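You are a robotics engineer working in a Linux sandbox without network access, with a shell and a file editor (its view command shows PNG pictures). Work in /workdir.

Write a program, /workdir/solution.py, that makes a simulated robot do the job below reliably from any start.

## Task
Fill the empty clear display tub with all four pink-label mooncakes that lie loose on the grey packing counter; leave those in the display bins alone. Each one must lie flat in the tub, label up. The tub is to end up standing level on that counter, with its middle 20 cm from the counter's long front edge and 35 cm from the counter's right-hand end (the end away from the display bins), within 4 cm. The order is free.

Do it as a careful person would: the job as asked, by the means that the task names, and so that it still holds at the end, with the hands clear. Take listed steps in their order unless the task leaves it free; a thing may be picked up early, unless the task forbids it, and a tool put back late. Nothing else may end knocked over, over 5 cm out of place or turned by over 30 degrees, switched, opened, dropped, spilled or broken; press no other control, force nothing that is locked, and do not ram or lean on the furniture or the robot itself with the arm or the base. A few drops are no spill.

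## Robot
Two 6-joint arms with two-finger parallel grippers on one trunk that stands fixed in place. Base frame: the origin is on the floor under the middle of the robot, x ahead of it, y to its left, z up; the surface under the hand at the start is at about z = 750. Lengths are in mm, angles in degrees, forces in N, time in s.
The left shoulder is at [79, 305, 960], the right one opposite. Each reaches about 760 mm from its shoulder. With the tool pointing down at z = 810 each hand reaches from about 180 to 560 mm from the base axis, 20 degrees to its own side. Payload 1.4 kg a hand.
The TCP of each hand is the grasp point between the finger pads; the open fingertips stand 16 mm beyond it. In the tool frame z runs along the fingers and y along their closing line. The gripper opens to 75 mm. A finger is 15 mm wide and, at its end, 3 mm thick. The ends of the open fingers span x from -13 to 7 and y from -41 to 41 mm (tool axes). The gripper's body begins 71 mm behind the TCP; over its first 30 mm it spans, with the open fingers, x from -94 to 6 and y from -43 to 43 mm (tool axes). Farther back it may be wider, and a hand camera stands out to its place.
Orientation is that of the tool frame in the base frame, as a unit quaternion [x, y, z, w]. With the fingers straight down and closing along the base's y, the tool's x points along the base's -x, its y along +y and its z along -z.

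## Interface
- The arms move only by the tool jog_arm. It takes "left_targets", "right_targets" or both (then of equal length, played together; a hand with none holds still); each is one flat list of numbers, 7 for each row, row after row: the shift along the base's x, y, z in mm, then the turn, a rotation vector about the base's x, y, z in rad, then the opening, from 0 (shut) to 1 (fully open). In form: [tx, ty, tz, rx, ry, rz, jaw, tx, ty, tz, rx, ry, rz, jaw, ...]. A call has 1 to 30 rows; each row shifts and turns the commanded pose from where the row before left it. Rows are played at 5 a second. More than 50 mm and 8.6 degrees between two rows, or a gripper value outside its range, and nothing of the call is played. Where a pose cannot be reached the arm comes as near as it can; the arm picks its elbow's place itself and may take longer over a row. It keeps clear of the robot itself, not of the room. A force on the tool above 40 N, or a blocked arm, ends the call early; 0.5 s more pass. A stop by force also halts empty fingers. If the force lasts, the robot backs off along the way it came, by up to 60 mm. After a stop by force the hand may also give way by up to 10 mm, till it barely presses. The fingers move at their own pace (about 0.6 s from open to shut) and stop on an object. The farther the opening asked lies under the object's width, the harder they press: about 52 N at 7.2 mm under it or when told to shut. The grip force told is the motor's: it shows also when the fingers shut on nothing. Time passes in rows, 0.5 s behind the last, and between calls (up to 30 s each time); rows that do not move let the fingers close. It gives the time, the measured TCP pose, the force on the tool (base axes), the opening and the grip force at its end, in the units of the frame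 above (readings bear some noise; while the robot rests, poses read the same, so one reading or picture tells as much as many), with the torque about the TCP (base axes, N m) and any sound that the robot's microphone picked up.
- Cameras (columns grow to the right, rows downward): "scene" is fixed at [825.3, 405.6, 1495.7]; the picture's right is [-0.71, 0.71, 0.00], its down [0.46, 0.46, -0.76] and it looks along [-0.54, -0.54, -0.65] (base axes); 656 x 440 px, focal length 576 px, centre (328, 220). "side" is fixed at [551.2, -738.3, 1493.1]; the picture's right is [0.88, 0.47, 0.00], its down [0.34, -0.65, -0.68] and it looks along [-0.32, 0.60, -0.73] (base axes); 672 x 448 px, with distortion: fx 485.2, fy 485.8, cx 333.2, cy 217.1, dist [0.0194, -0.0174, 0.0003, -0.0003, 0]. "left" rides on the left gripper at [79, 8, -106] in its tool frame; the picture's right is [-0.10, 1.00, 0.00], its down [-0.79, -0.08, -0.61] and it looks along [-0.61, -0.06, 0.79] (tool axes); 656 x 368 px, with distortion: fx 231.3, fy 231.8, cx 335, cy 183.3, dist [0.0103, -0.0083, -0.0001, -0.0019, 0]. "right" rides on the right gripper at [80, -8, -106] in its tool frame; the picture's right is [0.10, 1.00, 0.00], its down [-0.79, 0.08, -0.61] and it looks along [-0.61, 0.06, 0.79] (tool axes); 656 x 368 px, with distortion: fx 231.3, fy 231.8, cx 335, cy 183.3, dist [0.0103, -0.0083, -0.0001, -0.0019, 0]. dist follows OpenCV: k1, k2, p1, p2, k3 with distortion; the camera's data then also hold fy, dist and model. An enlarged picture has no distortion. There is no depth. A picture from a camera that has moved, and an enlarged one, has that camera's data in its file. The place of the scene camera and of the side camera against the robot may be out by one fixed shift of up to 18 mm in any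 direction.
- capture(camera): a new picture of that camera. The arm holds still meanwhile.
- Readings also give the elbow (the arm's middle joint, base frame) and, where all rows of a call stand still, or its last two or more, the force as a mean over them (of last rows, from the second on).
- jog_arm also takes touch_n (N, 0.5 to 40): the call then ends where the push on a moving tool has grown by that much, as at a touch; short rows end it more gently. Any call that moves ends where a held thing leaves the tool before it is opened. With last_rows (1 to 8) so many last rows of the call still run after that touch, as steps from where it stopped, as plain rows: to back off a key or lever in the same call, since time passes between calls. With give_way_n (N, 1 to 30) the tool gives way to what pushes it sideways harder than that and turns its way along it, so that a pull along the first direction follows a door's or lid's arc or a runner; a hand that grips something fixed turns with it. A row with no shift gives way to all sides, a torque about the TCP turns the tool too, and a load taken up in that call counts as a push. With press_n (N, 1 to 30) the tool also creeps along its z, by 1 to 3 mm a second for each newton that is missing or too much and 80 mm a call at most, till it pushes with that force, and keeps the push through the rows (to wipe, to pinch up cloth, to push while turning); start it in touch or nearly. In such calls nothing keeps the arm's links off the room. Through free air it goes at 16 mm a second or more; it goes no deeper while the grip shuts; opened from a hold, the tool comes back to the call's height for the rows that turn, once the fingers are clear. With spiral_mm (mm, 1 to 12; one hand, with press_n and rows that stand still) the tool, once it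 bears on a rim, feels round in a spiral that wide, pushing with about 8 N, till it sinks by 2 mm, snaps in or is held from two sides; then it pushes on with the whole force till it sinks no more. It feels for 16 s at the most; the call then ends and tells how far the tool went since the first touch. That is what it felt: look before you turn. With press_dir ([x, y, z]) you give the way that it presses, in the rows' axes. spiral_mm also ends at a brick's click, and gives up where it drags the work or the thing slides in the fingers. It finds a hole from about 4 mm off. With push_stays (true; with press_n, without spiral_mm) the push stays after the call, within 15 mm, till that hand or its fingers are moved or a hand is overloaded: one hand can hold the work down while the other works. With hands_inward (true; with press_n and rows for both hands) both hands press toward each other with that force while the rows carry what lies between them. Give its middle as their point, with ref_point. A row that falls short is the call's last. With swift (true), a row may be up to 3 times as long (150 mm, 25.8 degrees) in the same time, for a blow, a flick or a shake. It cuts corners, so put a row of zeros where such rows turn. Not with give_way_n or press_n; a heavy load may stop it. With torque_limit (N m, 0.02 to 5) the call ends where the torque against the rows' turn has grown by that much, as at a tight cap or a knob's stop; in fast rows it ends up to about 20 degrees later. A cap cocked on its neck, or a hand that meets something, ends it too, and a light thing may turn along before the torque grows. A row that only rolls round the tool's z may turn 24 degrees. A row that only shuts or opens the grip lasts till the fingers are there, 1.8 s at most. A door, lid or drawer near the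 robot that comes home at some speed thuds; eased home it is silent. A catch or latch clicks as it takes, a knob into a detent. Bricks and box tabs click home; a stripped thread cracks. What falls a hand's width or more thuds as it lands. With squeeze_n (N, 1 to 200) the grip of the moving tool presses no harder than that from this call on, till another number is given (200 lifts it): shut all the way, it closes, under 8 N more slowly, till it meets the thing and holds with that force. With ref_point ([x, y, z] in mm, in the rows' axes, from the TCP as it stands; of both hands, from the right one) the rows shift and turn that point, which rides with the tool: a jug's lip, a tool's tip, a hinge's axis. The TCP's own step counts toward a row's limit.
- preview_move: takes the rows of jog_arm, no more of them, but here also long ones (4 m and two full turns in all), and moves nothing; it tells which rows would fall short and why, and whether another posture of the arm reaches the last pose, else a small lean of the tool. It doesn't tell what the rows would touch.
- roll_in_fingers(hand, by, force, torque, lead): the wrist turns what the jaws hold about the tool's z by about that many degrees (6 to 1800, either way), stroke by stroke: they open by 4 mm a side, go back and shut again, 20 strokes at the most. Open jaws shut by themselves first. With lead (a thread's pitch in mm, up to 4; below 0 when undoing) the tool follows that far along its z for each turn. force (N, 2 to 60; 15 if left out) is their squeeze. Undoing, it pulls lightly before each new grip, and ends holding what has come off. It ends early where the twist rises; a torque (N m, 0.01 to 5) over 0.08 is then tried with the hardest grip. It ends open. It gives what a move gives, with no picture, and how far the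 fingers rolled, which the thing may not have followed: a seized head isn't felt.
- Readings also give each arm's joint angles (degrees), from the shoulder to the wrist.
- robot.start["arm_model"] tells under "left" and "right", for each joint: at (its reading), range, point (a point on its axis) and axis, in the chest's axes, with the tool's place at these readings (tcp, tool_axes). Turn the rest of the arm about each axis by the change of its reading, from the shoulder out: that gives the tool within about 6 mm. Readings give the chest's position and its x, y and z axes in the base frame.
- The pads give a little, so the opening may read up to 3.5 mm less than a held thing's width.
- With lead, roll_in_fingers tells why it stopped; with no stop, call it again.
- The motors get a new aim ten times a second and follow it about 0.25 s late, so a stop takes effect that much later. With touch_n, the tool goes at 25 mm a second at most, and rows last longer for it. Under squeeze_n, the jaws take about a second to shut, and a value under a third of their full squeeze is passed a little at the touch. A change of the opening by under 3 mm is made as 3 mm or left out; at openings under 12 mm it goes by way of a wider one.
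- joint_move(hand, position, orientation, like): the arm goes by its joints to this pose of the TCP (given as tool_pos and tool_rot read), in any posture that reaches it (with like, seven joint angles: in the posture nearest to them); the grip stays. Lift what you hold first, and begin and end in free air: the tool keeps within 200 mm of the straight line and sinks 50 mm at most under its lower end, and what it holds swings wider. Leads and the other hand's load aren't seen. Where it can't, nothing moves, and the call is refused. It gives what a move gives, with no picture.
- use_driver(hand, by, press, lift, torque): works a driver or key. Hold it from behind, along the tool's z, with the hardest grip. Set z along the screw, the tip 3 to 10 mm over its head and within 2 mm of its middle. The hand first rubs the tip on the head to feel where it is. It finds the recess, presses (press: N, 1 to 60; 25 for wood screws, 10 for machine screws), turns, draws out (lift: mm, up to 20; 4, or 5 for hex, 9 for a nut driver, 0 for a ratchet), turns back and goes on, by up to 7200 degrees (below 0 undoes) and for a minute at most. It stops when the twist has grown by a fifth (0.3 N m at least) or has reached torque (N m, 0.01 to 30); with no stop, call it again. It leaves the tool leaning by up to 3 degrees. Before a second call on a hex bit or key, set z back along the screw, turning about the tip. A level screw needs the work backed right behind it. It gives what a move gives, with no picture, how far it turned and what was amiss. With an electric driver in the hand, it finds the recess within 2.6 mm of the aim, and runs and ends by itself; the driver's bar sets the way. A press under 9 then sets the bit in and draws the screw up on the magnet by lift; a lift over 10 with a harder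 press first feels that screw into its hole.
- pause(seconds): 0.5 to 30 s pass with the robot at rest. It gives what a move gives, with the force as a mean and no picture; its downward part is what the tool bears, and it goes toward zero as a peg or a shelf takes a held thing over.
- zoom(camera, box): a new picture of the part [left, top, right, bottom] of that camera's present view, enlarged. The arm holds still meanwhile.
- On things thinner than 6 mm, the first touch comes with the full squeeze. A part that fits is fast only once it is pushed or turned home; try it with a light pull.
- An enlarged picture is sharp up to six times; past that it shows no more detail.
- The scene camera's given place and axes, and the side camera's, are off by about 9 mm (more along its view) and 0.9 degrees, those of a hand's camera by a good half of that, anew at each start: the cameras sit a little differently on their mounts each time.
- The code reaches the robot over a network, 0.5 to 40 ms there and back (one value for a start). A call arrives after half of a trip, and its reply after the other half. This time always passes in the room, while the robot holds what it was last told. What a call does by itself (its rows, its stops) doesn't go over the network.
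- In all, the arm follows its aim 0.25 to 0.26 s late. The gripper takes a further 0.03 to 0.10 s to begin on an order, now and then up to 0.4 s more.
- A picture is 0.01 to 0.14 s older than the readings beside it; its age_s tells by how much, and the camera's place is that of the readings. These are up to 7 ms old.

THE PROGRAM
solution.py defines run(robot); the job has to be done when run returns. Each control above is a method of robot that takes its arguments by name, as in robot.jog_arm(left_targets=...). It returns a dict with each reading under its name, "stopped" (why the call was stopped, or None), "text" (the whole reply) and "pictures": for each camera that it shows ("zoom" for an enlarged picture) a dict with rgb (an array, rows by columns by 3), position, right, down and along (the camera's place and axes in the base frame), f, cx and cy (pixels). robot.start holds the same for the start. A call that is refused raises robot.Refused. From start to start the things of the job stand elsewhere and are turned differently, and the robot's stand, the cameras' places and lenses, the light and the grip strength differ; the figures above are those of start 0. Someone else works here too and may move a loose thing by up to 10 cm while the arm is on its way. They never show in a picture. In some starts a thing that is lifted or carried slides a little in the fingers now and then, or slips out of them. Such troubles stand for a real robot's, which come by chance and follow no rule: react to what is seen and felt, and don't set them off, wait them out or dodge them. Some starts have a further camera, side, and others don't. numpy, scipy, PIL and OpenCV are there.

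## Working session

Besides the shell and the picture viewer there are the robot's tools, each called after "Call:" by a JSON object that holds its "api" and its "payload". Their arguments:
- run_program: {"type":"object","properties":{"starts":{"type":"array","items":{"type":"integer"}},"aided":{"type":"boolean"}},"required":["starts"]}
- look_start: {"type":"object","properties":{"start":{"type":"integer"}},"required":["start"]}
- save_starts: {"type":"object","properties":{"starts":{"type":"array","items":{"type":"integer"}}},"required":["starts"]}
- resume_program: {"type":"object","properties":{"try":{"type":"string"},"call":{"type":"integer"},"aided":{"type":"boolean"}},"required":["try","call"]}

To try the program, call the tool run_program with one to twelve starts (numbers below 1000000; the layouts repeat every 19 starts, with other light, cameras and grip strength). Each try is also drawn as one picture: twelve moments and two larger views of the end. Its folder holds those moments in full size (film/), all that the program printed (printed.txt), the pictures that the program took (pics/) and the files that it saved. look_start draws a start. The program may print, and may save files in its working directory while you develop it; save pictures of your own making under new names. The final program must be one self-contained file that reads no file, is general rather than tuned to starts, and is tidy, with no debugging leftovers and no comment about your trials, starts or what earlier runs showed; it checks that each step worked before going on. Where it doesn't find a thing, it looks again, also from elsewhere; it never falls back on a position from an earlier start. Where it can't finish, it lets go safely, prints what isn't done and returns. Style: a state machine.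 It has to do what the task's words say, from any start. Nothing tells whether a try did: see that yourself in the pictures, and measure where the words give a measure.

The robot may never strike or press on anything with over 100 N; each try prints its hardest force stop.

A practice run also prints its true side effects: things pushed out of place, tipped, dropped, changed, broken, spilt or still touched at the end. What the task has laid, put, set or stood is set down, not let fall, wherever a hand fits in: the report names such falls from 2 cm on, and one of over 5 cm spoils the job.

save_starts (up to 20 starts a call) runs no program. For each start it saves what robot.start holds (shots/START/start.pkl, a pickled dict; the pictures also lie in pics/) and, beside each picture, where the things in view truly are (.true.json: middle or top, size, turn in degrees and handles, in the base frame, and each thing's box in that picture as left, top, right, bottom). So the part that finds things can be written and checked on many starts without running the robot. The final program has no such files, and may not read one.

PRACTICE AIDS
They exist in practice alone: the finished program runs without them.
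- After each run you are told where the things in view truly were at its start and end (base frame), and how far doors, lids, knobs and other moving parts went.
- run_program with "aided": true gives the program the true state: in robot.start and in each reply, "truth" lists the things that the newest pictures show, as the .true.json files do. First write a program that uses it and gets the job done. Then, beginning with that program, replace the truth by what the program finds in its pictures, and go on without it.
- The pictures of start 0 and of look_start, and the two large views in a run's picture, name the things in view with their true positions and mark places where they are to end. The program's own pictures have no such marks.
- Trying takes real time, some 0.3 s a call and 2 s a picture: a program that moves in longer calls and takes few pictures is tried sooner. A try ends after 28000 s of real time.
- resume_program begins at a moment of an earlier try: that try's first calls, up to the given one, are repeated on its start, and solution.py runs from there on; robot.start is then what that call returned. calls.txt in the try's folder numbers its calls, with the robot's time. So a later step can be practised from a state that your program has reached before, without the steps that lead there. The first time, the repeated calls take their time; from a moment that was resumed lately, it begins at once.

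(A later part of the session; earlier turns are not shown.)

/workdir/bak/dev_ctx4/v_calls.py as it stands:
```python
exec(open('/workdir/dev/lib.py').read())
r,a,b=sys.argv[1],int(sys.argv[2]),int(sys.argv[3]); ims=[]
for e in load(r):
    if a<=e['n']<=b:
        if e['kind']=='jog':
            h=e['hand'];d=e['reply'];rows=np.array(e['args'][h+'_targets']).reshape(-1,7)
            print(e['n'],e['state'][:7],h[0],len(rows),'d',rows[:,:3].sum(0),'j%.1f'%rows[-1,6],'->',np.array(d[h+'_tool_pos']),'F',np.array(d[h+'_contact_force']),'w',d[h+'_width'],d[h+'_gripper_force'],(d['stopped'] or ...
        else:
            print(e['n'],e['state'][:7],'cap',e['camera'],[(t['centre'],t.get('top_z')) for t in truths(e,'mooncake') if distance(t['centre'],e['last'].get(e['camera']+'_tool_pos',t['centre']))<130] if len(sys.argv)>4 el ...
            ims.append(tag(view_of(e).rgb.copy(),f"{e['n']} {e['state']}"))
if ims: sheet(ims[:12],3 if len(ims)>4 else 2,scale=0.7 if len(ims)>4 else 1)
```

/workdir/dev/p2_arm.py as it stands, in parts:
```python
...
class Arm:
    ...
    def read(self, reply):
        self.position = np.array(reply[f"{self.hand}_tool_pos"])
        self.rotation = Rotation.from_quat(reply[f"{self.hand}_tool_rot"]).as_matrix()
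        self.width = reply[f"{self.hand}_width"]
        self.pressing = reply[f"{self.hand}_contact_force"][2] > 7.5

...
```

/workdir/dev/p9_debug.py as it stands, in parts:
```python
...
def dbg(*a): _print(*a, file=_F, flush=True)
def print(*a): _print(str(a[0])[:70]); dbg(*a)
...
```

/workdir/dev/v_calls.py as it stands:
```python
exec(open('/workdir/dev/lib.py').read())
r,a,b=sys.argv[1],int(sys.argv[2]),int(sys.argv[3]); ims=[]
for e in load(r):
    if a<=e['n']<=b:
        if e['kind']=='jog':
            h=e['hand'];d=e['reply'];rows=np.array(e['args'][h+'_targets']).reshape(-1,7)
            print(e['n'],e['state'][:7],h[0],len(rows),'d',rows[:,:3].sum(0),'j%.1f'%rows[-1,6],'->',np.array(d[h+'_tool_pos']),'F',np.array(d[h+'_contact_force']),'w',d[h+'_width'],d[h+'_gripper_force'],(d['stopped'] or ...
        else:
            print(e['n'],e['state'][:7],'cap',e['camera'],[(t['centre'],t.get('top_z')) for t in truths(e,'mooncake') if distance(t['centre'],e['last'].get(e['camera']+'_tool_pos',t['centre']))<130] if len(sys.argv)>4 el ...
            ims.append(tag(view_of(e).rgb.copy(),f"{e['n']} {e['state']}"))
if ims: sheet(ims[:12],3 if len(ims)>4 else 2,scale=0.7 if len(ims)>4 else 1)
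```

Call:
{"api": "run_program", "payload": {"starts": [218,219,220], "aided": true}}

```text
start 218: the program ran to its end; ended at 840 s after 545 calls; force stops 0; side effects: none; picture: runs/024_start218/film.png
truly, at the start (base frame, mm): mooncake middle [299.0, 170.0, 762.0], turned 134.0 degrees; clear display tub top [354.0, -154.0, 754.0], turned 87.0 degrees; mooncake middle [462.0, 208.0, 762.0], turned 159.0 degrees; mooncake middle [324.0, -546.0, 762.0], turned -76.0 degrees; mooncake middle [700.0, 66.0, 762.0], turned 25.0 degrees; clear display tub middle [354.0, -154.0, 787.0], turned 87.0 degrees; packing counter top [630.0, 185.0, 750.0], turned -90.0 degrees
truly, at the end (base frame, mm): mooncake middle [384.0, -187.0, 766.0]; clear display tub top [433.0, -242.0, 754.0], turned 86.0 degrees; mooncake middle [503.0, -301.0, 766.0]; mooncake middle [365.0, -285.0, 766.0]; mooncake middle [497.0, -199.0, 766.0]; clear display tub middle [433.0, -242.0, 787.0], turned 86.0 degrees; packing counter top [630.0, 185.0, 750.0], turned -90.0 degrees
truly, parts that move: shop scale tare button slides from 0 (shut) to 2 (open) mm: -0 at the start, -0 to -0 on the way, -0 at the end; green print button slides from 0 (shut) to 3 (open) mm: -0 at the start, -0 to -0 on the way, -0 at the end; printer power switch turns from -10 (shut) to 10 (open) degrees: 10 at the start, 10 to 10 on the way, 10 at the end; left counter cupboard door turns from 0 (shut) to 108 (open) degrees: 0 at the start, 0 to 0 on the way, 0 at the end; second counter drawer slides from 0 (shut) to 475 (open) mm: 0 at the start, 0 to 0 on the way, 0 at the end; third counter drawer slides from 0 (shut) to 475 (open) mm: 0 at the start, 0 to 0 on the way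, 0 at the end; right counter cupboard door turns from 0 (shut) to 108 (open) degrees: 0 at the start, 0 to 0 on the way, 0 at the end; printer cover turns from 0 (shut) to 105 (open) degrees: -0 at the start, -0 to -0 on the way, -0 at the end
grip: the cake does not show before the fingers
Done: the four cakes lie in the tub, and it stands at its place.

start 219: the program ran to its end; ended at 669 s after 436 calls; force stops 0; side effects: none; picture: runs/024_start219/film.png
truly, at the start (base frame, mm): mooncake middle [347.0, 369.0, 762.0], turned -62.0 degrees; clear display tub top [341.0, 15.0, 754.0], turned 89.0 degrees; mooncake middle [490.0, 235.0, 762.0], turned 101.0 degrees; mooncake middle [291.0, -234.0, 762.0], turned 62.0 degrees; mooncake middle [608.0, 248.0, 762.0], turned -39.0 degrees; clear display tub middle [341.0, 15.0, 787.0], turned 89.0 degrees; packing counter top [580.0, 85.0, 750.0], turned -90.0 degrees; shop scale tare button middle [527.0, 415.0, 814.0], slid to -0.0 (shut 0.0, open 2.0); red-label pastry middle [670.0, 39.0, 762.0], turned -90.0 degrees
truly, at the end (base frame, mm): mooncake middle [342.0, -304.0, 766.0]; clear display tub top [392.0, -357.0, 754.0], turned 87.0 degrees; mooncake middle [463.0, -310.0, 766.0]; mooncake middle [344.0, -446.0, 766.0]; mooncake middle [456.0, -407.0, 766.0]; clear display tub middle [392.0, -357.0, 787.0], turned 87.0 degrees; packing counter top [580.0, 85.0, 750.0], turned -90.0 degrees; shop scale tare button middle [527.0, 415.0, 814.0], slid to -0.0 (shut 0.0, open 2.0); top counter drawer middle [454.0, 547.0, 647.0], slid to 0.0 (shut 0.0, open 475.0)
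truly, parts that move: shop scale tare button slides from 0 (shut) to 2 (open) mm: -0 at the start, -0 to -0 on the way, -0 at the end; top counter drawer slides from 0 (shut) to 475 (open) mm: 0 at the start, 0 to 0 on the way, 0 at the end; printer power switch turns from -10 (shut) to 10 (open) degrees: 10 at the start, 10 to 10 on the way, 10 at the end; green print button slides from 0 (shut) to 3 (open) mm: -0 at the start, -0 to -0 on the way, -0 at the end; printer cover turns from 0 (shut) to 105 (open) degrees: -0 at the start, -0 to -0 on the way, -0 at the end; second counter drawer slides from 0 (shut) to 475 (open) mm: 0 at the start, 0 to 0 on the way, 0 at the end; third counter drawer slides from 0 (shut) to 475 (open) mm: 0 at the start, 0 to 0 on the way, 0 at the end; left counter cupboard door turns from 0 (shut) to 108 (open) degrees: 0 at the start, 0 to 0 on the way, 0 at the end
Done: the four cakes lie in the tub, and it stands at its place.

start 220: the program ran to its end; ended at 1178 s after 726 calls; force stops 0; side effects: none; picture: runs/024_start220/film.png
truly, at the start (base frame, mm): mooncake middle [366.0, 421.0, 762.0], turned 73.0 degrees; clear display tub top [440.0, 65.0, 754.0], turned -90.0 degrees; mooncake middle [462.0, 293.0, 762.0], turned -18.0 degrees; mooncake middle [427.0, -184.0, 762.0], turned 131.0 degrees; mooncake middle [636.0, 230.0, 762.0], turned -1.0 degrees; clear display tub middle [440.0, 65.0, 787.0], turned -90.0 degrees; packing counter top [630.0, 135.0, 750.0], turned -90.0 degrees; shop scale tare button middle [576.0, 465.0, 814.0], slid to -0.0 (shut 0.0, open 2.0)
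truly, at the end (base frame, mm): mooncake middle [369.0, -342.0, 766.0]; clear display tub top [432.0, -295.0, 754.0], turned -89.0 degrees; mooncake middle [367.0, -242.0, 766.0]; mooncake middle [490.0, -345.0, 766.0]; mooncake middle [507.0, -239.0, 766.0]; clear display tub middle [432.0, -295.0, 787.0], turned -89.0 degrees; packing counter top [630.0, 135.0, 750.0], turned -90.0 degrees; shop scale tare button middle [576.0, 465.0, 814.0], slid to -0.0 (shut 0.0, open 2.0)
truly, parts that move: shop scale tare button slides from 0 (shut) to 2 (open) mm: -0 at the start, -0 to -0 on the way, -0 at the end; second counter drawer slides from 0 (shut) to 475 (open) mm: 0 at the start, 0 to 0 on the way, 0 at the end; third counter drawer slides from 0 (shut) to 475 (open) mm: 0 at the start, 0 to 0 on the way, 0 at the end; printer power switch turns from -10 (shut) to 10 (open) degrees: 10 at the start, 10 to 10 on the way, 10 at the end; green print button slides from 0 (shut) to 3 (open) mm: -0 at the start, -0 to -0 on the way, -0 at the end; printer cover turns from 0 (shut) to 105 (open) degrees: -0 at the start, -0 to -0 on the way, -0 at the end
overturn: stopped in row 2 (right hand): the arm was blocked; the comm
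overturn: stopped in row 2 (right hand): the arm was blocked; the comm
grip: the fingers have not passed beside the cake
overturn: stopped in row 2 (left hand): the arm was blocked; the comma
carry: the cake is not in the fingers
Done: the four cakes lie in the tub, and it stands at its place.
```

```bash
cd /workdir && cat > dev/s_flip.py <<'EOF'
import sys,glob,re,numpy as np
for d in sorted(glob.glob(f'/workdir/runs/{int(sys.argv[1]):03d}_*/dbg.txt')):
    L=open(d).read().split('\n'); print(d.split('/')[-2])
    for i,l in enumerate(L):
        if 'OVERTURN' not in l: continue
        xy=np.array(re.search(r'\[(.*?)\]',l).group(1).split(),float); j=next(k for k in range(i,len(L)) if '] survey' in L[k]); C=[]
        for m in L[j+1:j+5]:
            if m.startswith('      ['): C.append((np.linalg.norm(np.array(re.search(r'\[(.*?)\]',m).group(1).split(),float)-xy),m.strip()))
        print('  ',re.sub(r'(\.\d)\d+',r'\1',l.strip()[9:]),'->',min(C)[1][:36],'d%.0f'%min(C)[0],'|',L[i+1][:40] if 'STOP' in L[i+1] or 'overturn:' in L[i+1] else '')
EOF
python3 dev/s_flip.py 24; grep -n STOP runs/024_start220/dbg.txt | cut -c1-30,160-260; n=$(grep -m1 STOP runs/024_start220/dbg.txt | awk '{print $2}'); python3 dev/v_calls.py 24:220 $((n-9)) $((n+3)) | cut -c1-130
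```

```text
024_start218
   label 1.1 at [415.4 219.5] 71.2 0.0 -> [425.1 251. ] y60 b750.6 l0.00 m0.6  d33 | 
   label 1.1 at [354.4 429.2] -54.2 0.0 -> [378.7 395. ] y125 b750.8 l0.00 m0.8 d42 | 
   label 1.0 at [ 358.6 -470.7] 48.2 0.0 -> [ 383.8 -462.5] y42 b751.7 l0.00 m0. d27 | 
   label 0.0 at [355.5 189.2] 57.4 0.0 -> [368.2 212.2] y-129 b750.8 l1.12 m0. d26 | 
   label 0.0 at [354.5 399.2] -59.3 0.0 -> [377.5 365.4] y121 b750.8 l0.94 m0.5 d41 | 
   label 0.0 at [ 358.6 -470.7] 48.2 0.0 -> [ 387.5 -459.6] y-128 b752.3 l1.18 m d31 | 
024_start219
   label 1.0 at [340.4 365.2] -58.9 5.0 -> [360.2 338.3] y123 b750.8 l0.00 m0.8 d33 | 
   label 0.0 at [340.4 365.2] -58.9 0.0 -> [367.8 334.3] y-70 b750.9 l1.13 m0.6 d41 | 
   label 1.1 at [340.4 365.2] -58.9 0.0 -> [360.  337.8] y127 b750.8 l0.00 m0.7 d34 | 
   label 0.0 at [340.4 365.2] -58.9 0.0 -> [364.7 334.7] y-71 b750.8 l1.16 m0.5 d39 | 
024_start220
   label 1.0 at [356.  426.8] -54.8 0.0 -> [386.2 370.2] y100 b750.8 l0.00 m1.0 d64 | 
   label 1.1 at [ 356.  -263.2] 79.0 0.0 -> [ 359.  -274.9] y-99 b751.0 l1.18 m0 d12 |    STOP 96 stopped in row 2 (right hand)
   label 1.1 at [ 356.  -263.2] 79.0 0.0 -> [ 359.1 -275.2] y-101 b750.9 l1.19 m d12 |    STOP 154 stopped in row 2 (right hand
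   label 1.1 at [386.  516.8] 123.6 15.0 -> [375.5 519.4] y128 b750.7 l0.00 m0.7 d11 | 
   label 1.1 at [ 356.  -293.2] 73.3 5.0 -> [ 388.8 -262. ] y60 b750.6 l0.00 m0. d45 | 
   label 0.0 at [386.  516.8] 123.6 0.0 -> [364.4 525.1] y-29 b750.9 l1.33 m0.5 d23 | 
   label 0.0 at [356.  366.8] -65.2 0.0 -> [359.1 355.7] y116 b750.8 l0.00 m1.2 d12 |    STOP 416 stopped in row 2 (left hand)
   label 0.0 at [356.  366.8] -65.2 0.0 -> [379.6 314.2] y121 b750.7 l1.14 m0.5 d58 | 
   label 0.0 at [ 356.  -293.2] 73.3 20.0 -> [ 380.7 -257.6] y-106 b751.0 l1.14 m d43 | 
32:   STOP 96 stopped in row 2
50:   STOP 154 stopped in row 
141:   STOP 416 stopped in row
87 set_dow r 1 d [0. 0. 5.] j0.0 -> [ 357.1 -266.7  766.6] F [-1.2 -0.4  2. ] w 55.0 2.9   
88 set_dow r 7 d [0. 0. 0.] j1.0 -> [ 356.7 -266.6  766.6] F [-0.4 -1.   2. ] w 75.0 0.1   
89 overtur r 2 d [ 6.2  1.6 16.8] j1.0 -> [ 356.5 -267.5  774.7] F [ 2.8  0.9 -3.7] w 75.0 0.0   
90 overtur r 15 d [-4.5 -3.3 -0.5] j1.0 -> [ 354.4 -269.1  779.7] F [-4.1  2.3  2.3] w 75.0 0.1   
91 overtur r 2 d [  1.5  -3.5 -12.3] j1.0 -> [ 355.4 -271.9  767.6] F [-4.1  3.7  2.3] w 75.0 0.1   
92 overtur r 7 d [0. 0. 0.] j0.0 -> [ 356.4 -272.3  767.3] F [-1.1  1.6  1.8] w 55.0 3.4   
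93 overtur r 6 d [-1.9  4.  81.5] j0.0 -> [ 351.6 -269.   843.7] F [-0.1 -0.1 -2.1] w 55.0 3.7   
94 overtur r 30 d [ 3.   6.4 -4.1] j0.0 -> [ 359.1 -262.1  845.3] F [-3.2 -3.2  1.7] w 55.0 2.9   
95 overtur r 2 d [ -0.8  -0.1 -17.4] j0.0 -> [ 362.4 -258.6  838.1] F [-1.8 -0.5  3.6] w 55.0 3.3   
96 overtur r 2 d [ -8.3  -8.2 -16.4] j0.0 -> [ 365.4 -254.7  822.7] F [ 0.3  1.  -0.8] w 55.0 2.9 stopped in row 2  the arm was bl
97 recover r 7 d [0. 0. 0.] j0.0 -> [ 365.3 -254.6  822.7] F [-0.4 -0.1  0.3] w 55.0 2.6   
98 recover r 30 d [-13.4 -38.7 -16. ] j0.0 -> [ 348.1 -294.7  806.7] F [-2.2  2.1 -0.4] w 55.0 2.9   
99 recover r 4 d [  2.6  26.9 -26.1] j0.0 -> [ 355.2 -271.2  783.2] F [-0.2 -1.2  0.9] w 55.0 2.6   
```

```bash
cd /workdir && ls && cat mk.sh && wc -l dev/p*.py && cat dev/p0_head.py dev/p1_vision.py
```

```text
bak
dev
mk.sh
mont.py
pics
runs
shots
solution.py
start0
summ.py
tile.py
tmp
#!/bin/bash
cd /workdir
cat dev/p0_head.py dev/p1_vision.py dev/p2_arm.py dev/p3_plan.py dev/p4_job.py > solution.py
if [ "$1" != final ]; then cat dev/p9_debug.py $2 >> solution.py; fi
python3 -c "import solution" && wc -l solution.py
   88 dev/p0_head.py
  526 dev/p1_vision.py
  177 dev/p2_arm.py
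  290 dev/p3_plan.py
  561 dev/p4_job.py
   79 dev/p9_debug.py
 1721 total
"""Fill the clear display tub with the four loose mooncakes and stand it at its place.

The program is a state machine (class Job).  It maps the counter from all
cameras, steers each grip and each release by the hand's own camera, and
finally slides the tub to its place, measured from the counter's corner.
Lengths are in mm, angles in degrees, forces in N.
"""
import copy
from dataclasses import dataclass, field, replace

import cv2
import numpy as np
from scipy.optimize import least_squares, linear_sum_assignment
from scipy.spatial import cKDTree
from scipy.spatial.transform import Rotation

# The job
CAKE_COUNT = 4
GOAL_FROM_FRONT = 200.0
GOAL_FROM_END = 350.0

# The things
TOP = 750.0                             # height of the counter
COUNTER_SIZE = np.array([760.0, 1550.0])
STRIP = 12.0                            # width of its black front strip
RIM_HALF = np.array([154.0, 131.5])     # half length and half width of the tub's rim
RIM_Z = TOP + 73.5
TUB_FLOOR = TOP + 4.0
CAKE_RINGS = [(25.6, 3.4), (26.6, 10.6), (24.6, 18.1)]     # its barrel: radius and height
CAKE_HEIGHT = 25.0                      # with the wrapper
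WRAP_HALF = np.array([42.0, 30.5])      # half length and half width of the wrapper
LABEL_HALF = np.array([10.5, 22.3])
LABEL_HEIGHT = 20.5
LABEL_SHIFT = 15.0                      # from the cake's middle, along the wrapper

HANDS = ("left", "right")
UP = np.array([0.0, 0.0, 1.0])


# ---------------------------------------------------------------- geometry

def wrap(angle, period=360.0):
    """The equivalent angle nearest to zero."""
    return (angle + period / 2) % period - period / 2


def heading(vector):
    return float(np.degrees(np.arctan2(vector[1], vector[0])))


def turn2(angle):
    c, s = np.cos(np.radians(angle)), np.sin(np.radians(angle))
    return np.array([[c, -s], [s, c]])


def turn3(degrees):
    return Rotation.from_rotvec(np.radians(degrees)).as_matrix()


def at_height(xy, z):
    xy = np.asarray(xy, float)
    return np.concatenate([xy[..., :2], np.zeros_like(xy[..., :1]) + z], -1)


def distance(a, b):
    """Distance in the plan view."""
    return float(np.hypot(a[0] - b[0], a[1] - b[1]))


@dataclass
class Frame:
    """A place and a turn in the plan view."""
    xy: np.ndarray
    yaw: float

    def world(self, local):
        return np.asarray(local, float) @ turn2(self.yaw).T + self.xy

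    def local(self, world):
        return (np.asarray(world, float)[..., :2] - self.xy) @ turn2(self.yaw)


def box_distance(frame, half, points):
    """Signed plan distance of points from a rectangle's outline, negative inside."""
    over = np.abs(frame.local(points)) - half
    return np.linalg.norm(np.maximum(over, 0), axis=-1) + np.minimum(over.max(-1), 0)


# ---------------------------------------------------------------- pictures

class View:
    """A picture with its camera.  A hand's camera errs by a turn about the TCP (pivot)."""

    def __init__(self, picture, pivot=None):
        self.rgb = picture["rgb"]
        self.size = np.array(self.rgb.shape[1::-1])
        self.place = np.array(picture["position"], float)
        axes = np.array([picture["right"], picture["down"], picture["along"]], float)
        self.axes = Rotation.from_matrix(axes).as_matrix()
        self.focal = np.array([picture["f"], picture.get("fy", picture["f"])])
        self.centre = np.array([picture["cx"], picture["cy"]]) - 0.5
        self.dist = np.array(picture.get("dist", np.zeros(5)), float)
        self.on_hand = pivot is not None
        self.pivot = np.array(pivot, float) if self.on_hand else self.place.copy()
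        self.tilt_doubt, self.height_doubt = (3.5, 5.0) if self.on_hand else (0.7, 10.0)
        self._classify_colours()

    def _classify_colours(self):
        image = self.rgb.astype(np.float32)
        hsv = cv2.cvtColor(image, cv2.COLOR_RGB2HSV)
        pale = (hsv[..., 1] < 0.35) & (hsv[..., 2] >= np.median(hsv[..., 2]))
        self.balanced = image / np.median(image[pale], axis=0)
        hue, sat, self.value = cv2.split(cv2.cvtColor(self.balanced, cv2.COLOR_RGB2HSV))
        hue, self.saturation = wrap(hue), sat
        self.pink = (hue > -58) & (hue < -13) & (sat > 0.28) & (self.value > 0.45)
        self.crust = (hue > 14) & (hue < 40) & (sat > 0.38) & (self.value > 0.3)
        self.underside = (hue > 5) & (hue < 20) & (sat > 0.24) & (sat < 0.7) & (self.value > 0.35)
        self.veiled = ((hue > -58) & (hue < -13) | (hue > 10) & (hue < 48)) & (sat > 0.2) & (self.value > 0.2)
        self.warm = (hue > -58) & (hue < 40) & (sat > 0.36) & (self.value > 0.2) | self.pink
        dark = ((self.value < 0.47) & (sat < 0.36) | (self.value < 0.2)).astype(np.uint8)
        dark = cv2.morphologyEx(dark, cv2.MORPH_OPEN, np.ones((5, 5), np.uint8))
        self.robot = grow(dark, 3)
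        labels = cv2.connectedComponents(dark)[1]
        self.own_hand = grow(np.isin(labels, labels[-1][dark[-1] > 0]), 5)
        self.own_hand[:int(0.35 * len(dark))] = False

    def corrected(self, turn=(0, 0, 0), shift=(0, 0, 0)):
        """The same picture with the camera turned about its pivot and shifted."""
        view = copy.copy(self)
        rotation = turn3(turn)
        view.place = self.pivot + rotation @ (self.place - self.pivot) + shift
        view.pivot = self.pivot + shift
        view.axes = self.axes @ rotation.T
        return view

    def project(self, points):
        v = (np.asarray(points, float) - self.place) @ self.axes.T
        x, y = (v[..., i] / np.maximum(v[..., 2], 1.0) for i in (0, 1))
        k1, k2, p1, p2, _ = self.dist
        r2 = np.minimum(x * x + y * y, 4.0)
        gain = 1 + k1 * r2 + k2 * r2 * r2
        xy = np.clip(x * y, -2.0, 2.0)
        bent = np.stack([x * gain + 2 * p1 * xy + p2 * (r2 + 2 * np.minimum(x * x, 4.0)),
                         y * gain + 2 * p2 * xy + p1 * (r2 + 2 * np.minimum(y * y, 4.0))], -1)
        return bent * self.focal + self.centre

    def sights(self, pixels):
        """Lines of sight in the camera's axes, scaled to depth 1."""
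        flat = (np.asarray(pixels, float).reshape(-1, 1, 2) - self.centre) / self.focal
        flat = cv2.undistortPoints(flat, np.eye(3), self.dist).reshape(-1, 2)
        return at_height(flat, 1.0)

    def meet(self, sights, z):
        """Where lines of sight meet the level z; very far off for those that do not."""
        rays = sights @ self.axes
        return self.place[:2] + rays[:, :2] * ((self.place[2] - z) / np.maximum(-rays[:, 2:], 1e-3))

    def shows(self, pixels, margin=2):
        return np.all((pixels >= margin) & (pixels <= self.size - 1 - margin), axis=-1)

    def sample(self, image, pixels):
        index = np.clip(np.rint(pixels), 0, self.size - 1).astype(int)
        return image[index[..., 1], index[..., 0]]


def remap(image, pixels):
    pixels = np.asarray(pixels, np.float32)
    return cv2.remap(image, pixels[..., 0], pixels[..., 1], cv2.INTER_LINEAR,
                     borderMode=cv2.BORDER_REPLICATE)


def grow(mask, radius):
    kernel = cv2.getStructuringElement(cv2.MORPH_ELLIPSE, (2 * radius + 1,) * 2)
    return cv2.dilate(mask.astype(np.uint8), kernel) > 0


def blobs(mask, least):
    """The pixels (column, row) of each connected patch of at least that many."""
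    count, labels, stats, _ = cv2.connectedComponentsWithStats(mask.astype(np.uint8))
    return [np.argwhere(labels == i)[:, ::-1] for i in range(1, count) if stats[i, 4] >= least]


# ---------------------------------------------------------------- finding the tub

def bright_lines(view):
    """Pixels on the crests of thin pale lines, with the lines' direction and contrast."""
    grey = view.balanced.min(2)
    grid = np.dstack(np.meshgrid(*map(np.arange, view.size))).astype(np.float32)
    found = []
    for sigma in (1.0, 2.0, 4.0) if view.on_hand else (1.0,):
        smooth = cv2.GaussianBlur(grey, (0, 0), sigma)
        wide = cv2.GaussianBlur(grey, (0, 0), 1.4 * sigma)
        xx, xy, yy = (cv2.Sobel(wide, cv2.CV_32F, 2 - i, i) for i in range(3))
        angle = 0.5 * np.arctan2(2 * xy, xx - yy)
        along = np.dstack([np.cos(angle), np.sin(angle)])
        across = np.dstack([-along[..., 1], along[..., 0]])
        before, after = remap(smooth, grid - across), remap(smooth, grid + across)
        flank = np.maximum(*(remap(smooth, grid + k * sigma * across) for k in (-3, 3)))
        contrast = (smooth - flank) / np.maximum(smooth, 0.5)
        crest = (smooth > before) & (smooth >= after) & (contrast > 0.025) & (smooth > 0.55)
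        crest &= ~grow(view.warm, 1)
        offset = 0.5 * (after - before)[crest] / (2 * smooth - before - after)[crest]
        found.append((grid[crest] + offset[:, None] * across[crest], along[crest], contrast[crest]))
    return [np.concatenate(part) for part in zip(*found)]


def rim_samples():
    """Points along the rim's straight parts, their directions and their side's number."""
    points, tangents, sides = [], [], []
    for side, (axis, sign) in enumerate([(0, 1), (0, -1), (1, 1), (1, -1)]):
        for s in np.arange(-RIM_HALF[axis] + 10, RIM_HALF[axis] - 9, 6.0):
            points.append(np.roll([s, sign * RIM_HALF[1 - axis]], axis))
            tangents.append(np.roll([1.0, 0.0], axis))
            sides.append(side)
    return np.array(points), np.array(tangents), np.array(sides)


RIM_POINTS, RIM_TANGENTS, RIM_SIDES = rim_samples()


def rim_guesses(view, lines, centre, span, yaws):
    """The best few (x, y, yaw, camera tilt x, camera tilt y, camera height) of a coarse search."""
    pixels, along, contrast = lines
    starts, ends = view.sights(pixels), view.sights(pixels + along)
    weight = np.minimum(contrast / 0.08, 1.0).astype(np.float32)
    order = np.argsort(weight)
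    starts, ends, weight = starts[order], ends[order], weight[order]
    cell = 5.0
    steps = np.rint(RIM_HALF / cell).astype(int)
    half = int(span / cell + steps[0])
    tilts = np.arange(-6.0, 6.1, 2.0) if view.on_hand else [0.0]
    guesses = []
    for tilt in [(a, b) for a in tilts for b in tilts]:
        tilted = view.corrected((*tilt, 0))
        points = tilted.meet(starts, RIM_Z)
        delta = tilted.meet(ends, RIM_Z) - points
        direction = np.degrees(np.arctan2(delta[:, 1], delta[:, 0]))
        for yaw in yaws:
            frame = Frame(centre, yaw)
            index = np.rint(frame.local(points) / cell).astype(int) + half
            inside = np.all((index >= 0) & (index <= 2 * half), axis=1)
            score = 0
            for axis in (0, 1):
                use = inside & (np.abs(wrap(direction - yaw - 90 * axis, 180)) < 14)
                votes = np.zeros((2 * half + 1,) * 2, np.float32)
                votes[index[use, axis], index[use, 1 - axis]] = weight[use]
                votes = cv2.dilate(votes, np.ones((2, 3), np.uint8))
                votes = cv2.boxFilter(votes, -1, (1, 2 * int(steps[axis]) + 1), normalize=False)
                votes = np.roll(votes, steps[1 - axis], 1) + np.roll(votes, -steps[1 - axis], 1)
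                score = score + (votes.T if axis else votes)
            edge = int(steps[0])
            score = score[edge:-edge, edge:-edge]
            best = np.array(np.unravel_index(np.argmax(score), score.shape))
            xy = frame.world((best + edge - half) * cell)
            guesses.append((score.max() - 0.1 * np.dot(tilt, tilt), np.r_[xy, yaw, tilt, 0.0]))
    guesses.sort(key=lambda guess: -guess[0])
    chosen = []
    for _, guess in guesses:
        if all(distance(guess, other) > 20 or abs(wrap(guess[2] - other[2], 180)) > 8
               for other in chosen):
            chosen.append(guess)
            if len(chosen) == 5:
                break
    return chosen


def fit_rim(view, lines, tree, state, centre, leeway):
    """Pull a guess onto the lines; gives its score, the length seen of each side and the state.

    What the picture leaves open is settled by the tub being within about leeway of the centre.
    """
    pixels, along, contrast = lines
    likely = np.r_[centre, state[2], 0.0, 0.0, 0.0]
    doubt = np.array([leeway, leeway, np.inf, view.tilt_doubt, view.tilt_doubt, view.height_doubt])
    hidden = grow(view.warm, 2) | view.robot

    def drawn(x, offset=0.0):
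        points = Frame(x[:2], x[2]).world(RIM_POINTS + offset * RIM_TANGENTS)
        return view.corrected((x[3], x[4], 0), (0, 0, x[5])).project(at_height(points, RIM_Z))

    for gate in (12.0, 7.0, 4.0, 2.5, 1.5):
        model = drawn(state)
        tangent = drawn(state, 1.0) - model
        scale = np.linalg.norm(tangent, axis=1) + 1e-9
        tangent /= scale[:, None]
        normal = tangent[:, ::-1] * [1, -1]
        reach = gate * np.clip(scale, 0.7, 2.0)
        _, near = tree.query(model, 16)
        gap = pixels[near] - model[:, None]
        off = np.abs(np.einsum("nkc,nc->nk", gap, normal))
        fits = ((np.abs(np.einsum("nkc,nc->nk", along[near], tangent)) > 0.95)
                & (off < reach[:, None]) & (np.linalg.norm(gap, axis=2) < reach[:, None] + 1.5))
        merit = fits * np.minimum(contrast[near] / 0.08, 1.0) * (1 - 0.5 * off / reach[:, None])
        matched = (merit.max(1) > 0) & view.shows(model)
        if matched.sum() < 15:
            return -np.inf, np.zeros(4), state
        target = pixels[near[np.arange(len(near)), merit.argmax(1)]][matched]
        weight = 0.7 * merit.max(1)[matched] / np.clip(scale[matched], 1.0, 2.0)

        def misfit(x):
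            error = np.sum((drawn(x)[matched] - target) * normal[matched], axis=1) * weight
            return np.r_[np.sign(error) * np.sqrt(2 * np.hypot(1, error) - 2), (x - likely) / doubt]

        state = least_squares(misfit, state, x_scale=[3, 3, 1, 1, 1, 3], max_nfev=12).x
    missing = view.shows(model, 6) & ~matched & ~view.sample(hidden, model)
    score = merit.max(1)[matched].sum() - 0.5 * missing.sum() - 0.5 * np.sum(((state - likely) / doubt) ** 2)
    return score, 6.0 * np.bincount(RIM_SIDES[matched], minlength=4), state


@dataclass
class TubSight:
    tub: Frame
    view: View          # with the camera's tilt and height corrected by the rim
    sides: np.ndarray   # the length seen of each side
    score: float


def find_tub(view, expected=None, span=170.0):
    """Find the tub by its pale rim: within span of the expected frame if one is given, else anywhere."""
    lines = bright_lines(view)
    if len(lines[0]) < 50:
        return None
    if expected is None:
        centre, span, yaws = np.array([450.0, -50.0]), 585.0, np.arange(0, 180, 3.0)
    else:
        centre, yaws = expected.xy, expected.yaw + np.arange(-4, 5) * min(span / 20, 3.0)
    tree = cKDTree(lines[0])
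    fits = [fit_rim(view, lines, tree, guess, centre, span / 4)
            for guess in rim_guesses(view, lines, centre, span, yaws)]
    score, sides, state = max((fit for fit in fits if distance(fit[2], centre) < span + 10),
                              key=lambda fit: fit[0], default=(0, None, None))
    if score < 25 or min(sides[:2].max(), sides[2:].max()) < 50:
        return None
    corrected = view.corrected((state[3], state[4], 0), (0, 0, state[5]))
    yaw = state[2] if expected is None else expected.yaw + wrap(state[2] - expected.yaw, 180)
    return TubSight(Frame(state[:2], yaw), corrected, sides, score)


# ---------------------------------------------------------------- finding the cakes

@dataclass
class Cake(Frame):
    """A mooncake; yaw points from its middle to its label."""
    base: float = TOP       # height of its underside
    label: float = 1.0      # share of the label that shows; 0 if the cake lies label down
    misfit: float = 0.0     # how far its outline is from that of a cake lying flat
    doubt: float = 0.0      # how far its place may be off
    whole: bool = True      # nothing hides a part of it

    @property
    def label_up(self):
        return self.label > 0

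    @property
    def middle(self):
        return at_height(self.xy, self.base + CAKE_HEIGHT / 2)


COMPASS = np.array([turn2(a)[:, 0] for a in np.arange(0, 360, 15.0)])
SQUARE = np.array([[1, 1], [1, -1], [-1, -1], [-1, 1]])


def cake_outline(cake):
    """Points whose hull is the coloured part of a cake."""
    barrel = np.concatenate([at_height(cake.xy + radius * COMPASS, z) for radius, z in CAKE_RINGS])
    if not cake.label_up:
        return barrel * [1, 1, -1] + (cake.base + CAKE_HEIGHT - 1) * UP
    label = at_height(cake.world(SQUARE * LABEL_HALF + [LABEL_SHIFT, 0]), LABEL_HEIGHT)
    return np.r_[barrel, label] + cake.base * UP


def plan_shape(view, pixels, z):
    """Middle, area, long direction and slenderness of a patch's hull laid onto a level."""
    hull = cv2.convexHull(np.asarray(pixels, np.int32))[:, 0]
    plan = view.meet(view.sights((hull[:, None] + 0.4 * SQUARE).reshape(-1, 2)), z)
    origin = plan.mean(0)
    m = cv2.moments(cv2.convexHull((plan - origin).astype(np.float32)))
    area = max(m["m00"], 1e-6)
    spread = np.array([m["mu20"] - m["mu02"], 2 * m["mu11"]])
    return (origin + np.array([m["m10"], m["m01"]]) / area, area, heading(spread) / 2,
            np.linalg.norm(spread) / max(m["mu20"] + m["mu02"], 1e-6))


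def fit_outline(view, pixels, hidden, cake, base, leeway):
    """Move a cake until its outline fits that of the pixels, wherever it is not hidden."""
    ray = cake.middle - view.place
    scale = view.focal[0] / max(ray @ view.axes[2], 40.0)
    reach = pixels @ COMPASS.T
    extent, tips = reach.max(0), pixels[reach.argmax(0)]
    free = view.shows(tips) & ~view.sample(hidden, tips)
    if free.sum() < 10 or scale < 0.25:
        return None

    def misfit(x):
        outline = view.project(cake_outline(replace(cake, xy=x[:2], base=x[2])))
        error = ((outline @ COMPASS.T).max(0) + x[3] - extent)[free]
        return np.r_[error / (0.6 + 0.6 * scale), (x[2] - base) / leeway, (x[3] - 0.4) / 0.4]

    fit = least_squares(misfit, np.r_[cake.xy, cake.base, 0.4], loss="soft_l1")
    cake = replace(cake, xy=fit.x[:2], base=fit.x[2], whole=bool(free.sum() > 20),
                   misfit=float(np.sqrt(np.sum(fit.fun ** 2) / free.sum())))
    slant = np.linalg.norm(ray) / max(-ray[2], 0.3 * np.linalg.norm(ray))
    cake.doubt = (1 + cake.misfit) * slant / scale * (1 if cake.whole else 2)
    return cake


def seam_direction(view, cake):
    """The direction of the wrapper's pale seam, which runs along it over the underside."""
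    grid = np.dstack(np.meshgrid(np.arange(-20, 21, 1.5), np.arange(-10, 11, 1.0)))

    def stripes(yaw):
        pixels = view.project(at_height(Frame(cake.xy, yaw).world(grid), cake.base + CAKE_HEIGHT - 3))
        saturation, glare = remap(view.saturation, pixels), remap(view.value, pixels) > 0.95
        return np.median(np.where(glare, np.median(saturation), saturation), axis=1).std()

    return max(np.arange(0.0, 180.0, 4.0), key=stripes)


def fit_cake(view, pixels, base, leeway):
    """Fit a lying cake to a patch; None if the patch shows neither a cake's label nor its underside."""
    cake = Cake(view.meet(view.sights(pixels.mean(0)), base + 12)[0], 0.0, base, label=0.0)
    pink = view.sample(view.pink, pixels)
    if view.sample(view.underside, pixels).mean() > max(0.3, 3 * pink.mean()):
        barrel = pixels[~view.sample(grow(view.pink, 2), pixels)]
        cake = fit_outline(view, barrel, view.robot, cake, base, leeway) if len(barrel) > 50 else None
        if cake is None or cake.misfit > 2.2 or cake.doubt > 15:
            return None
        return replace(cake, yaw=seam_direction(view, cake))
    if pink.sum() < max(8, 0.02 * len(pixels)):
        return None
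    for _ in range(2):
        middle, area, direction, slender = plan_shape(view, pixels[pink], cake.base + LABEL_HEIGHT)
        cake.label = area / (4 * LABEL_HALF.prod())
        cake.yaw = heading(middle - cake.xy)
        if slender > 0.4 and 0.6 < cake.label < 1.6:
            cake.yaw += wrap(direction + 90 - cake.yaw, 180)
        cake = fit_outline(view, pixels, view.robot, cake, base, leeway)
        if cake is None:
            return None
    return cake if cake.misfit < 4.0 and cake.label > 0.2 else None


def follow_cake(view, known):
    """Fit a cake that is known to lie about there, in a view from close by; None if it does not."""
    patches = blobs(cake_mask(view, undersides=not known.label_up), 1)
    scale = view.focal[0] / np.linalg.norm(known.middle - view.place)
    cake = known
    for margin in (18, 10, 4):
        gate = np.zeros(view.pink.shape, np.uint8)
        cv2.fillConvexPoly(gate, cv2.convexHull(np.rint(view.project(cake_outline(cake))).astype(np.int32)), 1)
        area = gate.sum()
        gate = grow(gate, int(margin * scale))
        own = [patch[inside] for patch in patches
               if (inside := view.sample(gate, patch)).mean() > 0.5 or inside.sum() > 0.5 * area]
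        if sum(map(len, own)) < 0.3 * area:
            return None
        pixels = np.concatenate(own)
        cake = fit_outline(view, pixels, view.robot | grow(~gate, 2), cake, known.base, 7.0)
        if cake is None:
            return None
    if cake.misfit > 4.0:
        return None
    # Seen from the side, the wrapper's ends veil the cake, so its size says little about its distance.
    sight = (cake.middle - view.place) / np.linalg.norm(cake.middle - view.place)
    unsure = sight * (sight @ (cake.middle - known.middle)) * np.clip(1 + 2 * sight[2], 0, 0.7)
    return replace(cake, xy=cake.xy - unsure[:2], base=cake.base - unsure[2])


def split_patch(view, patch, base):
    """Share a patch out among its labels, as cakes close together can run into one."""
    alone = np.zeros(view.pink.shape, bool)
    alone[patch[:, 1], patch[:, 0]] = True
    plan = view.meet(view.sights(patch), base + 15)
    seeds = []
    for label in blobs(grow(alone & view.pink, 1), 20):
        middle, area, _, _ = plan_shape(view, label, base + LABEL_HEIGHT)
        if area > 2 * LABEL_HALF.prod() and all(distance(middle, seed) > 38 for seed in seeds):
            seeds.append(middle)
    if len(seeds) < 2:
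        return [patch]
    for _ in range(6):
        owner = cKDTree(seeds).query(plan)[1]
        seeds = [plan[owner == i].mean(0) for i in np.unique(owner)]
    return [patch[owner == i] for i in np.unique(owner)]


def cake_mask(view, undersides=True):
    """The colours of crust and label, and of undersides, with the paler parts beside them that the wrapper veils."""
    def solid(mask):
        return cv2.morphologyEx(mask.astype(np.uint8), cv2.MORPH_OPEN, np.ones((3, 3), np.uint8)) > 0

    vivid, brown = solid(view.warm) & (view.pink | view.crust), solid(view.underside & undersides)
    veiled = view.veiled | view.warm & grow(vivid, 2) | view.underside & grow(brown, 3)
    return solid(veiled) & grow(vivid | brown, 20 if view.on_hand else 2)


def cake_patches(view):
    mask = cake_mask(view)
    for patch in blobs(grow(mask, 2), 80):
        patch = patch[view.sample(mask, patch)]
        crust, pink, warm = (view.sample(colour, patch).mean()
                             for colour in (view.crust | view.underside, view.pink, view.warm))
        if crust > 0.12 and crust + pink > 0.7 * warm:
            yield patch


def find_cakes(view, base=TOP, leeway=2.0):
    """All that looks like a mooncake whose underside is within about leeway of that height."""
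    cakes = [fit_cake(view, part, base, leeway)
             for patch in cake_patches(view) for part in split_patch(view, patch, base)]
    return [cake for cake in cakes if cake is not None]


# ---------------------------------------------------------------- the fingers, the counter

def camera_shift(views, position, rotation, opening):
    """How a hand's camera sits off its given place (tool axes), by where its fingertips show.

    The views are from different places; the last one is of the given pose of the tool.
    """
    view = views[-1]
    tips = position + np.array([[7.0, side * (opening / 2 + 1.3), 16.0] for side in (-1, 1)]) @ rotation.T
    light = cv2.GaussianBlur(np.max([v.value for v in views], axis=0), (0, 0), 0.7)
    seen = []
    for column, row in np.rint(view.project(tips)).astype(int):
        window = light[row - 35:row + 50, column - 35:column + 35]
        level = 0.65 * np.percentile(window, 5) + 0.35 * np.percentile(window, 70)
        fingers = [b for b in blobs(window < level, 40) if b[:, 1].max() == len(window) - 1]
        if not fingers:
            return None
        finger = max(fingers, key=len)
        top = finger[:, 1].min()
        if top < 2:
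            return None
        seen.append([column - 35 + finger[finger[:, 1] <= top + 2, 0].mean(), row - 35 + top - 1.0])
    fit = least_squares(lambda x: (view.corrected(shift=x).project(tips) - seen).ravel(), np.zeros(3))
    return fit.x @ rotation if np.abs(fit.fun).max() < 3 and np.abs(fit.x).max() < 25 else None


def plan_picture(view, points):
    """What the view shows at points of the counter's top: colours, and which are not hidden."""
    pixels = view.project(at_height(points, TOP))
    shown = view.shows(pixels)
    if view.on_hand:
        shown &= ~view.sample(view.own_hand, pixels)
    return remap(cv2.GaussianBlur(view.balanced, (0, 0), 0.8), pixels), shown


def tint(colours, reference):
    """How far colours differ from a reference, brightness aside."""
    ratio = np.log(np.maximum(colours, 0.02) / reference)
    return ratio.max(-1) - ratio.min(-1)


def find_counter(view, spot):
    """The counter's front edge and right-hand end, from its black strip in front of a spot on it.

    Gives a frame on the front edge, x into the counter and y along the edge to the left,
    and whether its origin is the corner; None if the strip does not show.
    """
    xs, ys = np.arange(-450, 0, 2.0), np.arange(-1000, 500, 3.0)
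    ring, shown = plan_picture(view, spot + np.arange(20, 220, 10)[:, None, None] * COMPASS)
    if shown.sum() < 20:
        return None
    reference = np.median(ring[shown], axis=0)

    def strip_marks(frame):
        colours, shown = plan_picture(view, frame.world(np.dstack(np.meshgrid(xs, ys))))
        light = colours.mean(2) / reference.mean()
        top = (light > 0.55) & (tint(colours, reference) < 0.14) & shown
        marks = (light < 0.5 * np.roll(light, -7, 1)) & shown & np.roll(top, -7, 1) & np.roll(top, -11, 1)
        return marks, light, shown

    def best_line(yaws):
        counts = [strip_marks(Frame(spot, yaw))[0].sum(0) for yaw in yaws]
        counts = cv2.blur(np.array(counts, np.float32), (5, 1))
        row, column = np.unravel_index(np.argmax(counts), counts.shape)
        return yaws[row], column

    yaw, _ = best_line(np.arange(-14, 14.1, 2.0))
    yaw, column = best_line(yaw + np.arange(-1.5, 1.6, 0.25))
    marks, light, shown = strip_marks(Frame(spot, yaw))
    if not 6 <= column < len(xs) - 16:
        return None
    on_strip = marks[:, column - 2:column + 3].any(1)
    if on_strip.sum() < 45:
        return None
    profile = np.median(light[on_strip, column:column + 12], axis=0)
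    inner = np.interp((profile[0] + profile[-1]) / 2, np.maximum.accumulate(profile), xs[column:column + 12])
    runs = np.flatnonzero(np.convolve(on_strip, np.ones(6), "valid") == 6)
    if not len(runs):
        return None
    end = runs[0]
    beyond = slice(max(end - 12, 0), max(end - 2, 0))
    is_corner = bool(end > 12 and shown[beyond, column:column + 12].all()
                     and np.median(light[beyond, column]) > 0.35)
    return Frame(Frame(spot, yaw).world([inner - STRIP, ys[end] - 1.5]), yaw), is_corner


def find_clutter(view, tub, cakes):
    """Places on the counter's level where a hand's camera shows outlines of other things."""
    smooth = np.log(cv2.GaussianBlur(view.balanced, (0, 0), 1.5) + 0.1)
    slope = np.hypot(*(cv2.Sobel(smooth, cv2.CV_32F, 1 - i, i) for i in (0, 1))).max(2) / 8
    edges = ((slope > 0.028) & ~grow(view.own_hand, 4)).astype(np.uint8)
    patches = blobs(edges, 40)
    if not patches:
        return np.zeros((0, 2))
    sights = view.sights(np.concatenate(patches)[::3])
    known = np.zeros(len(sights), bool)
    for share in np.linspace(0, 1, 4):
        known |= box_distance(tub, RIM_HALF, view.meet(sights, TOP + share * (RIM_Z - TOP))) < 35
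        for cake in cakes:
            known |= np.linalg.norm(view.meet(sights, TOP + share * CAKE_HEIGHT) - cake.xy, axis=1) < 58
    return np.unique(np.rint(view.meet(sights[~known], TOP) / 5), axis=0) * 5
```

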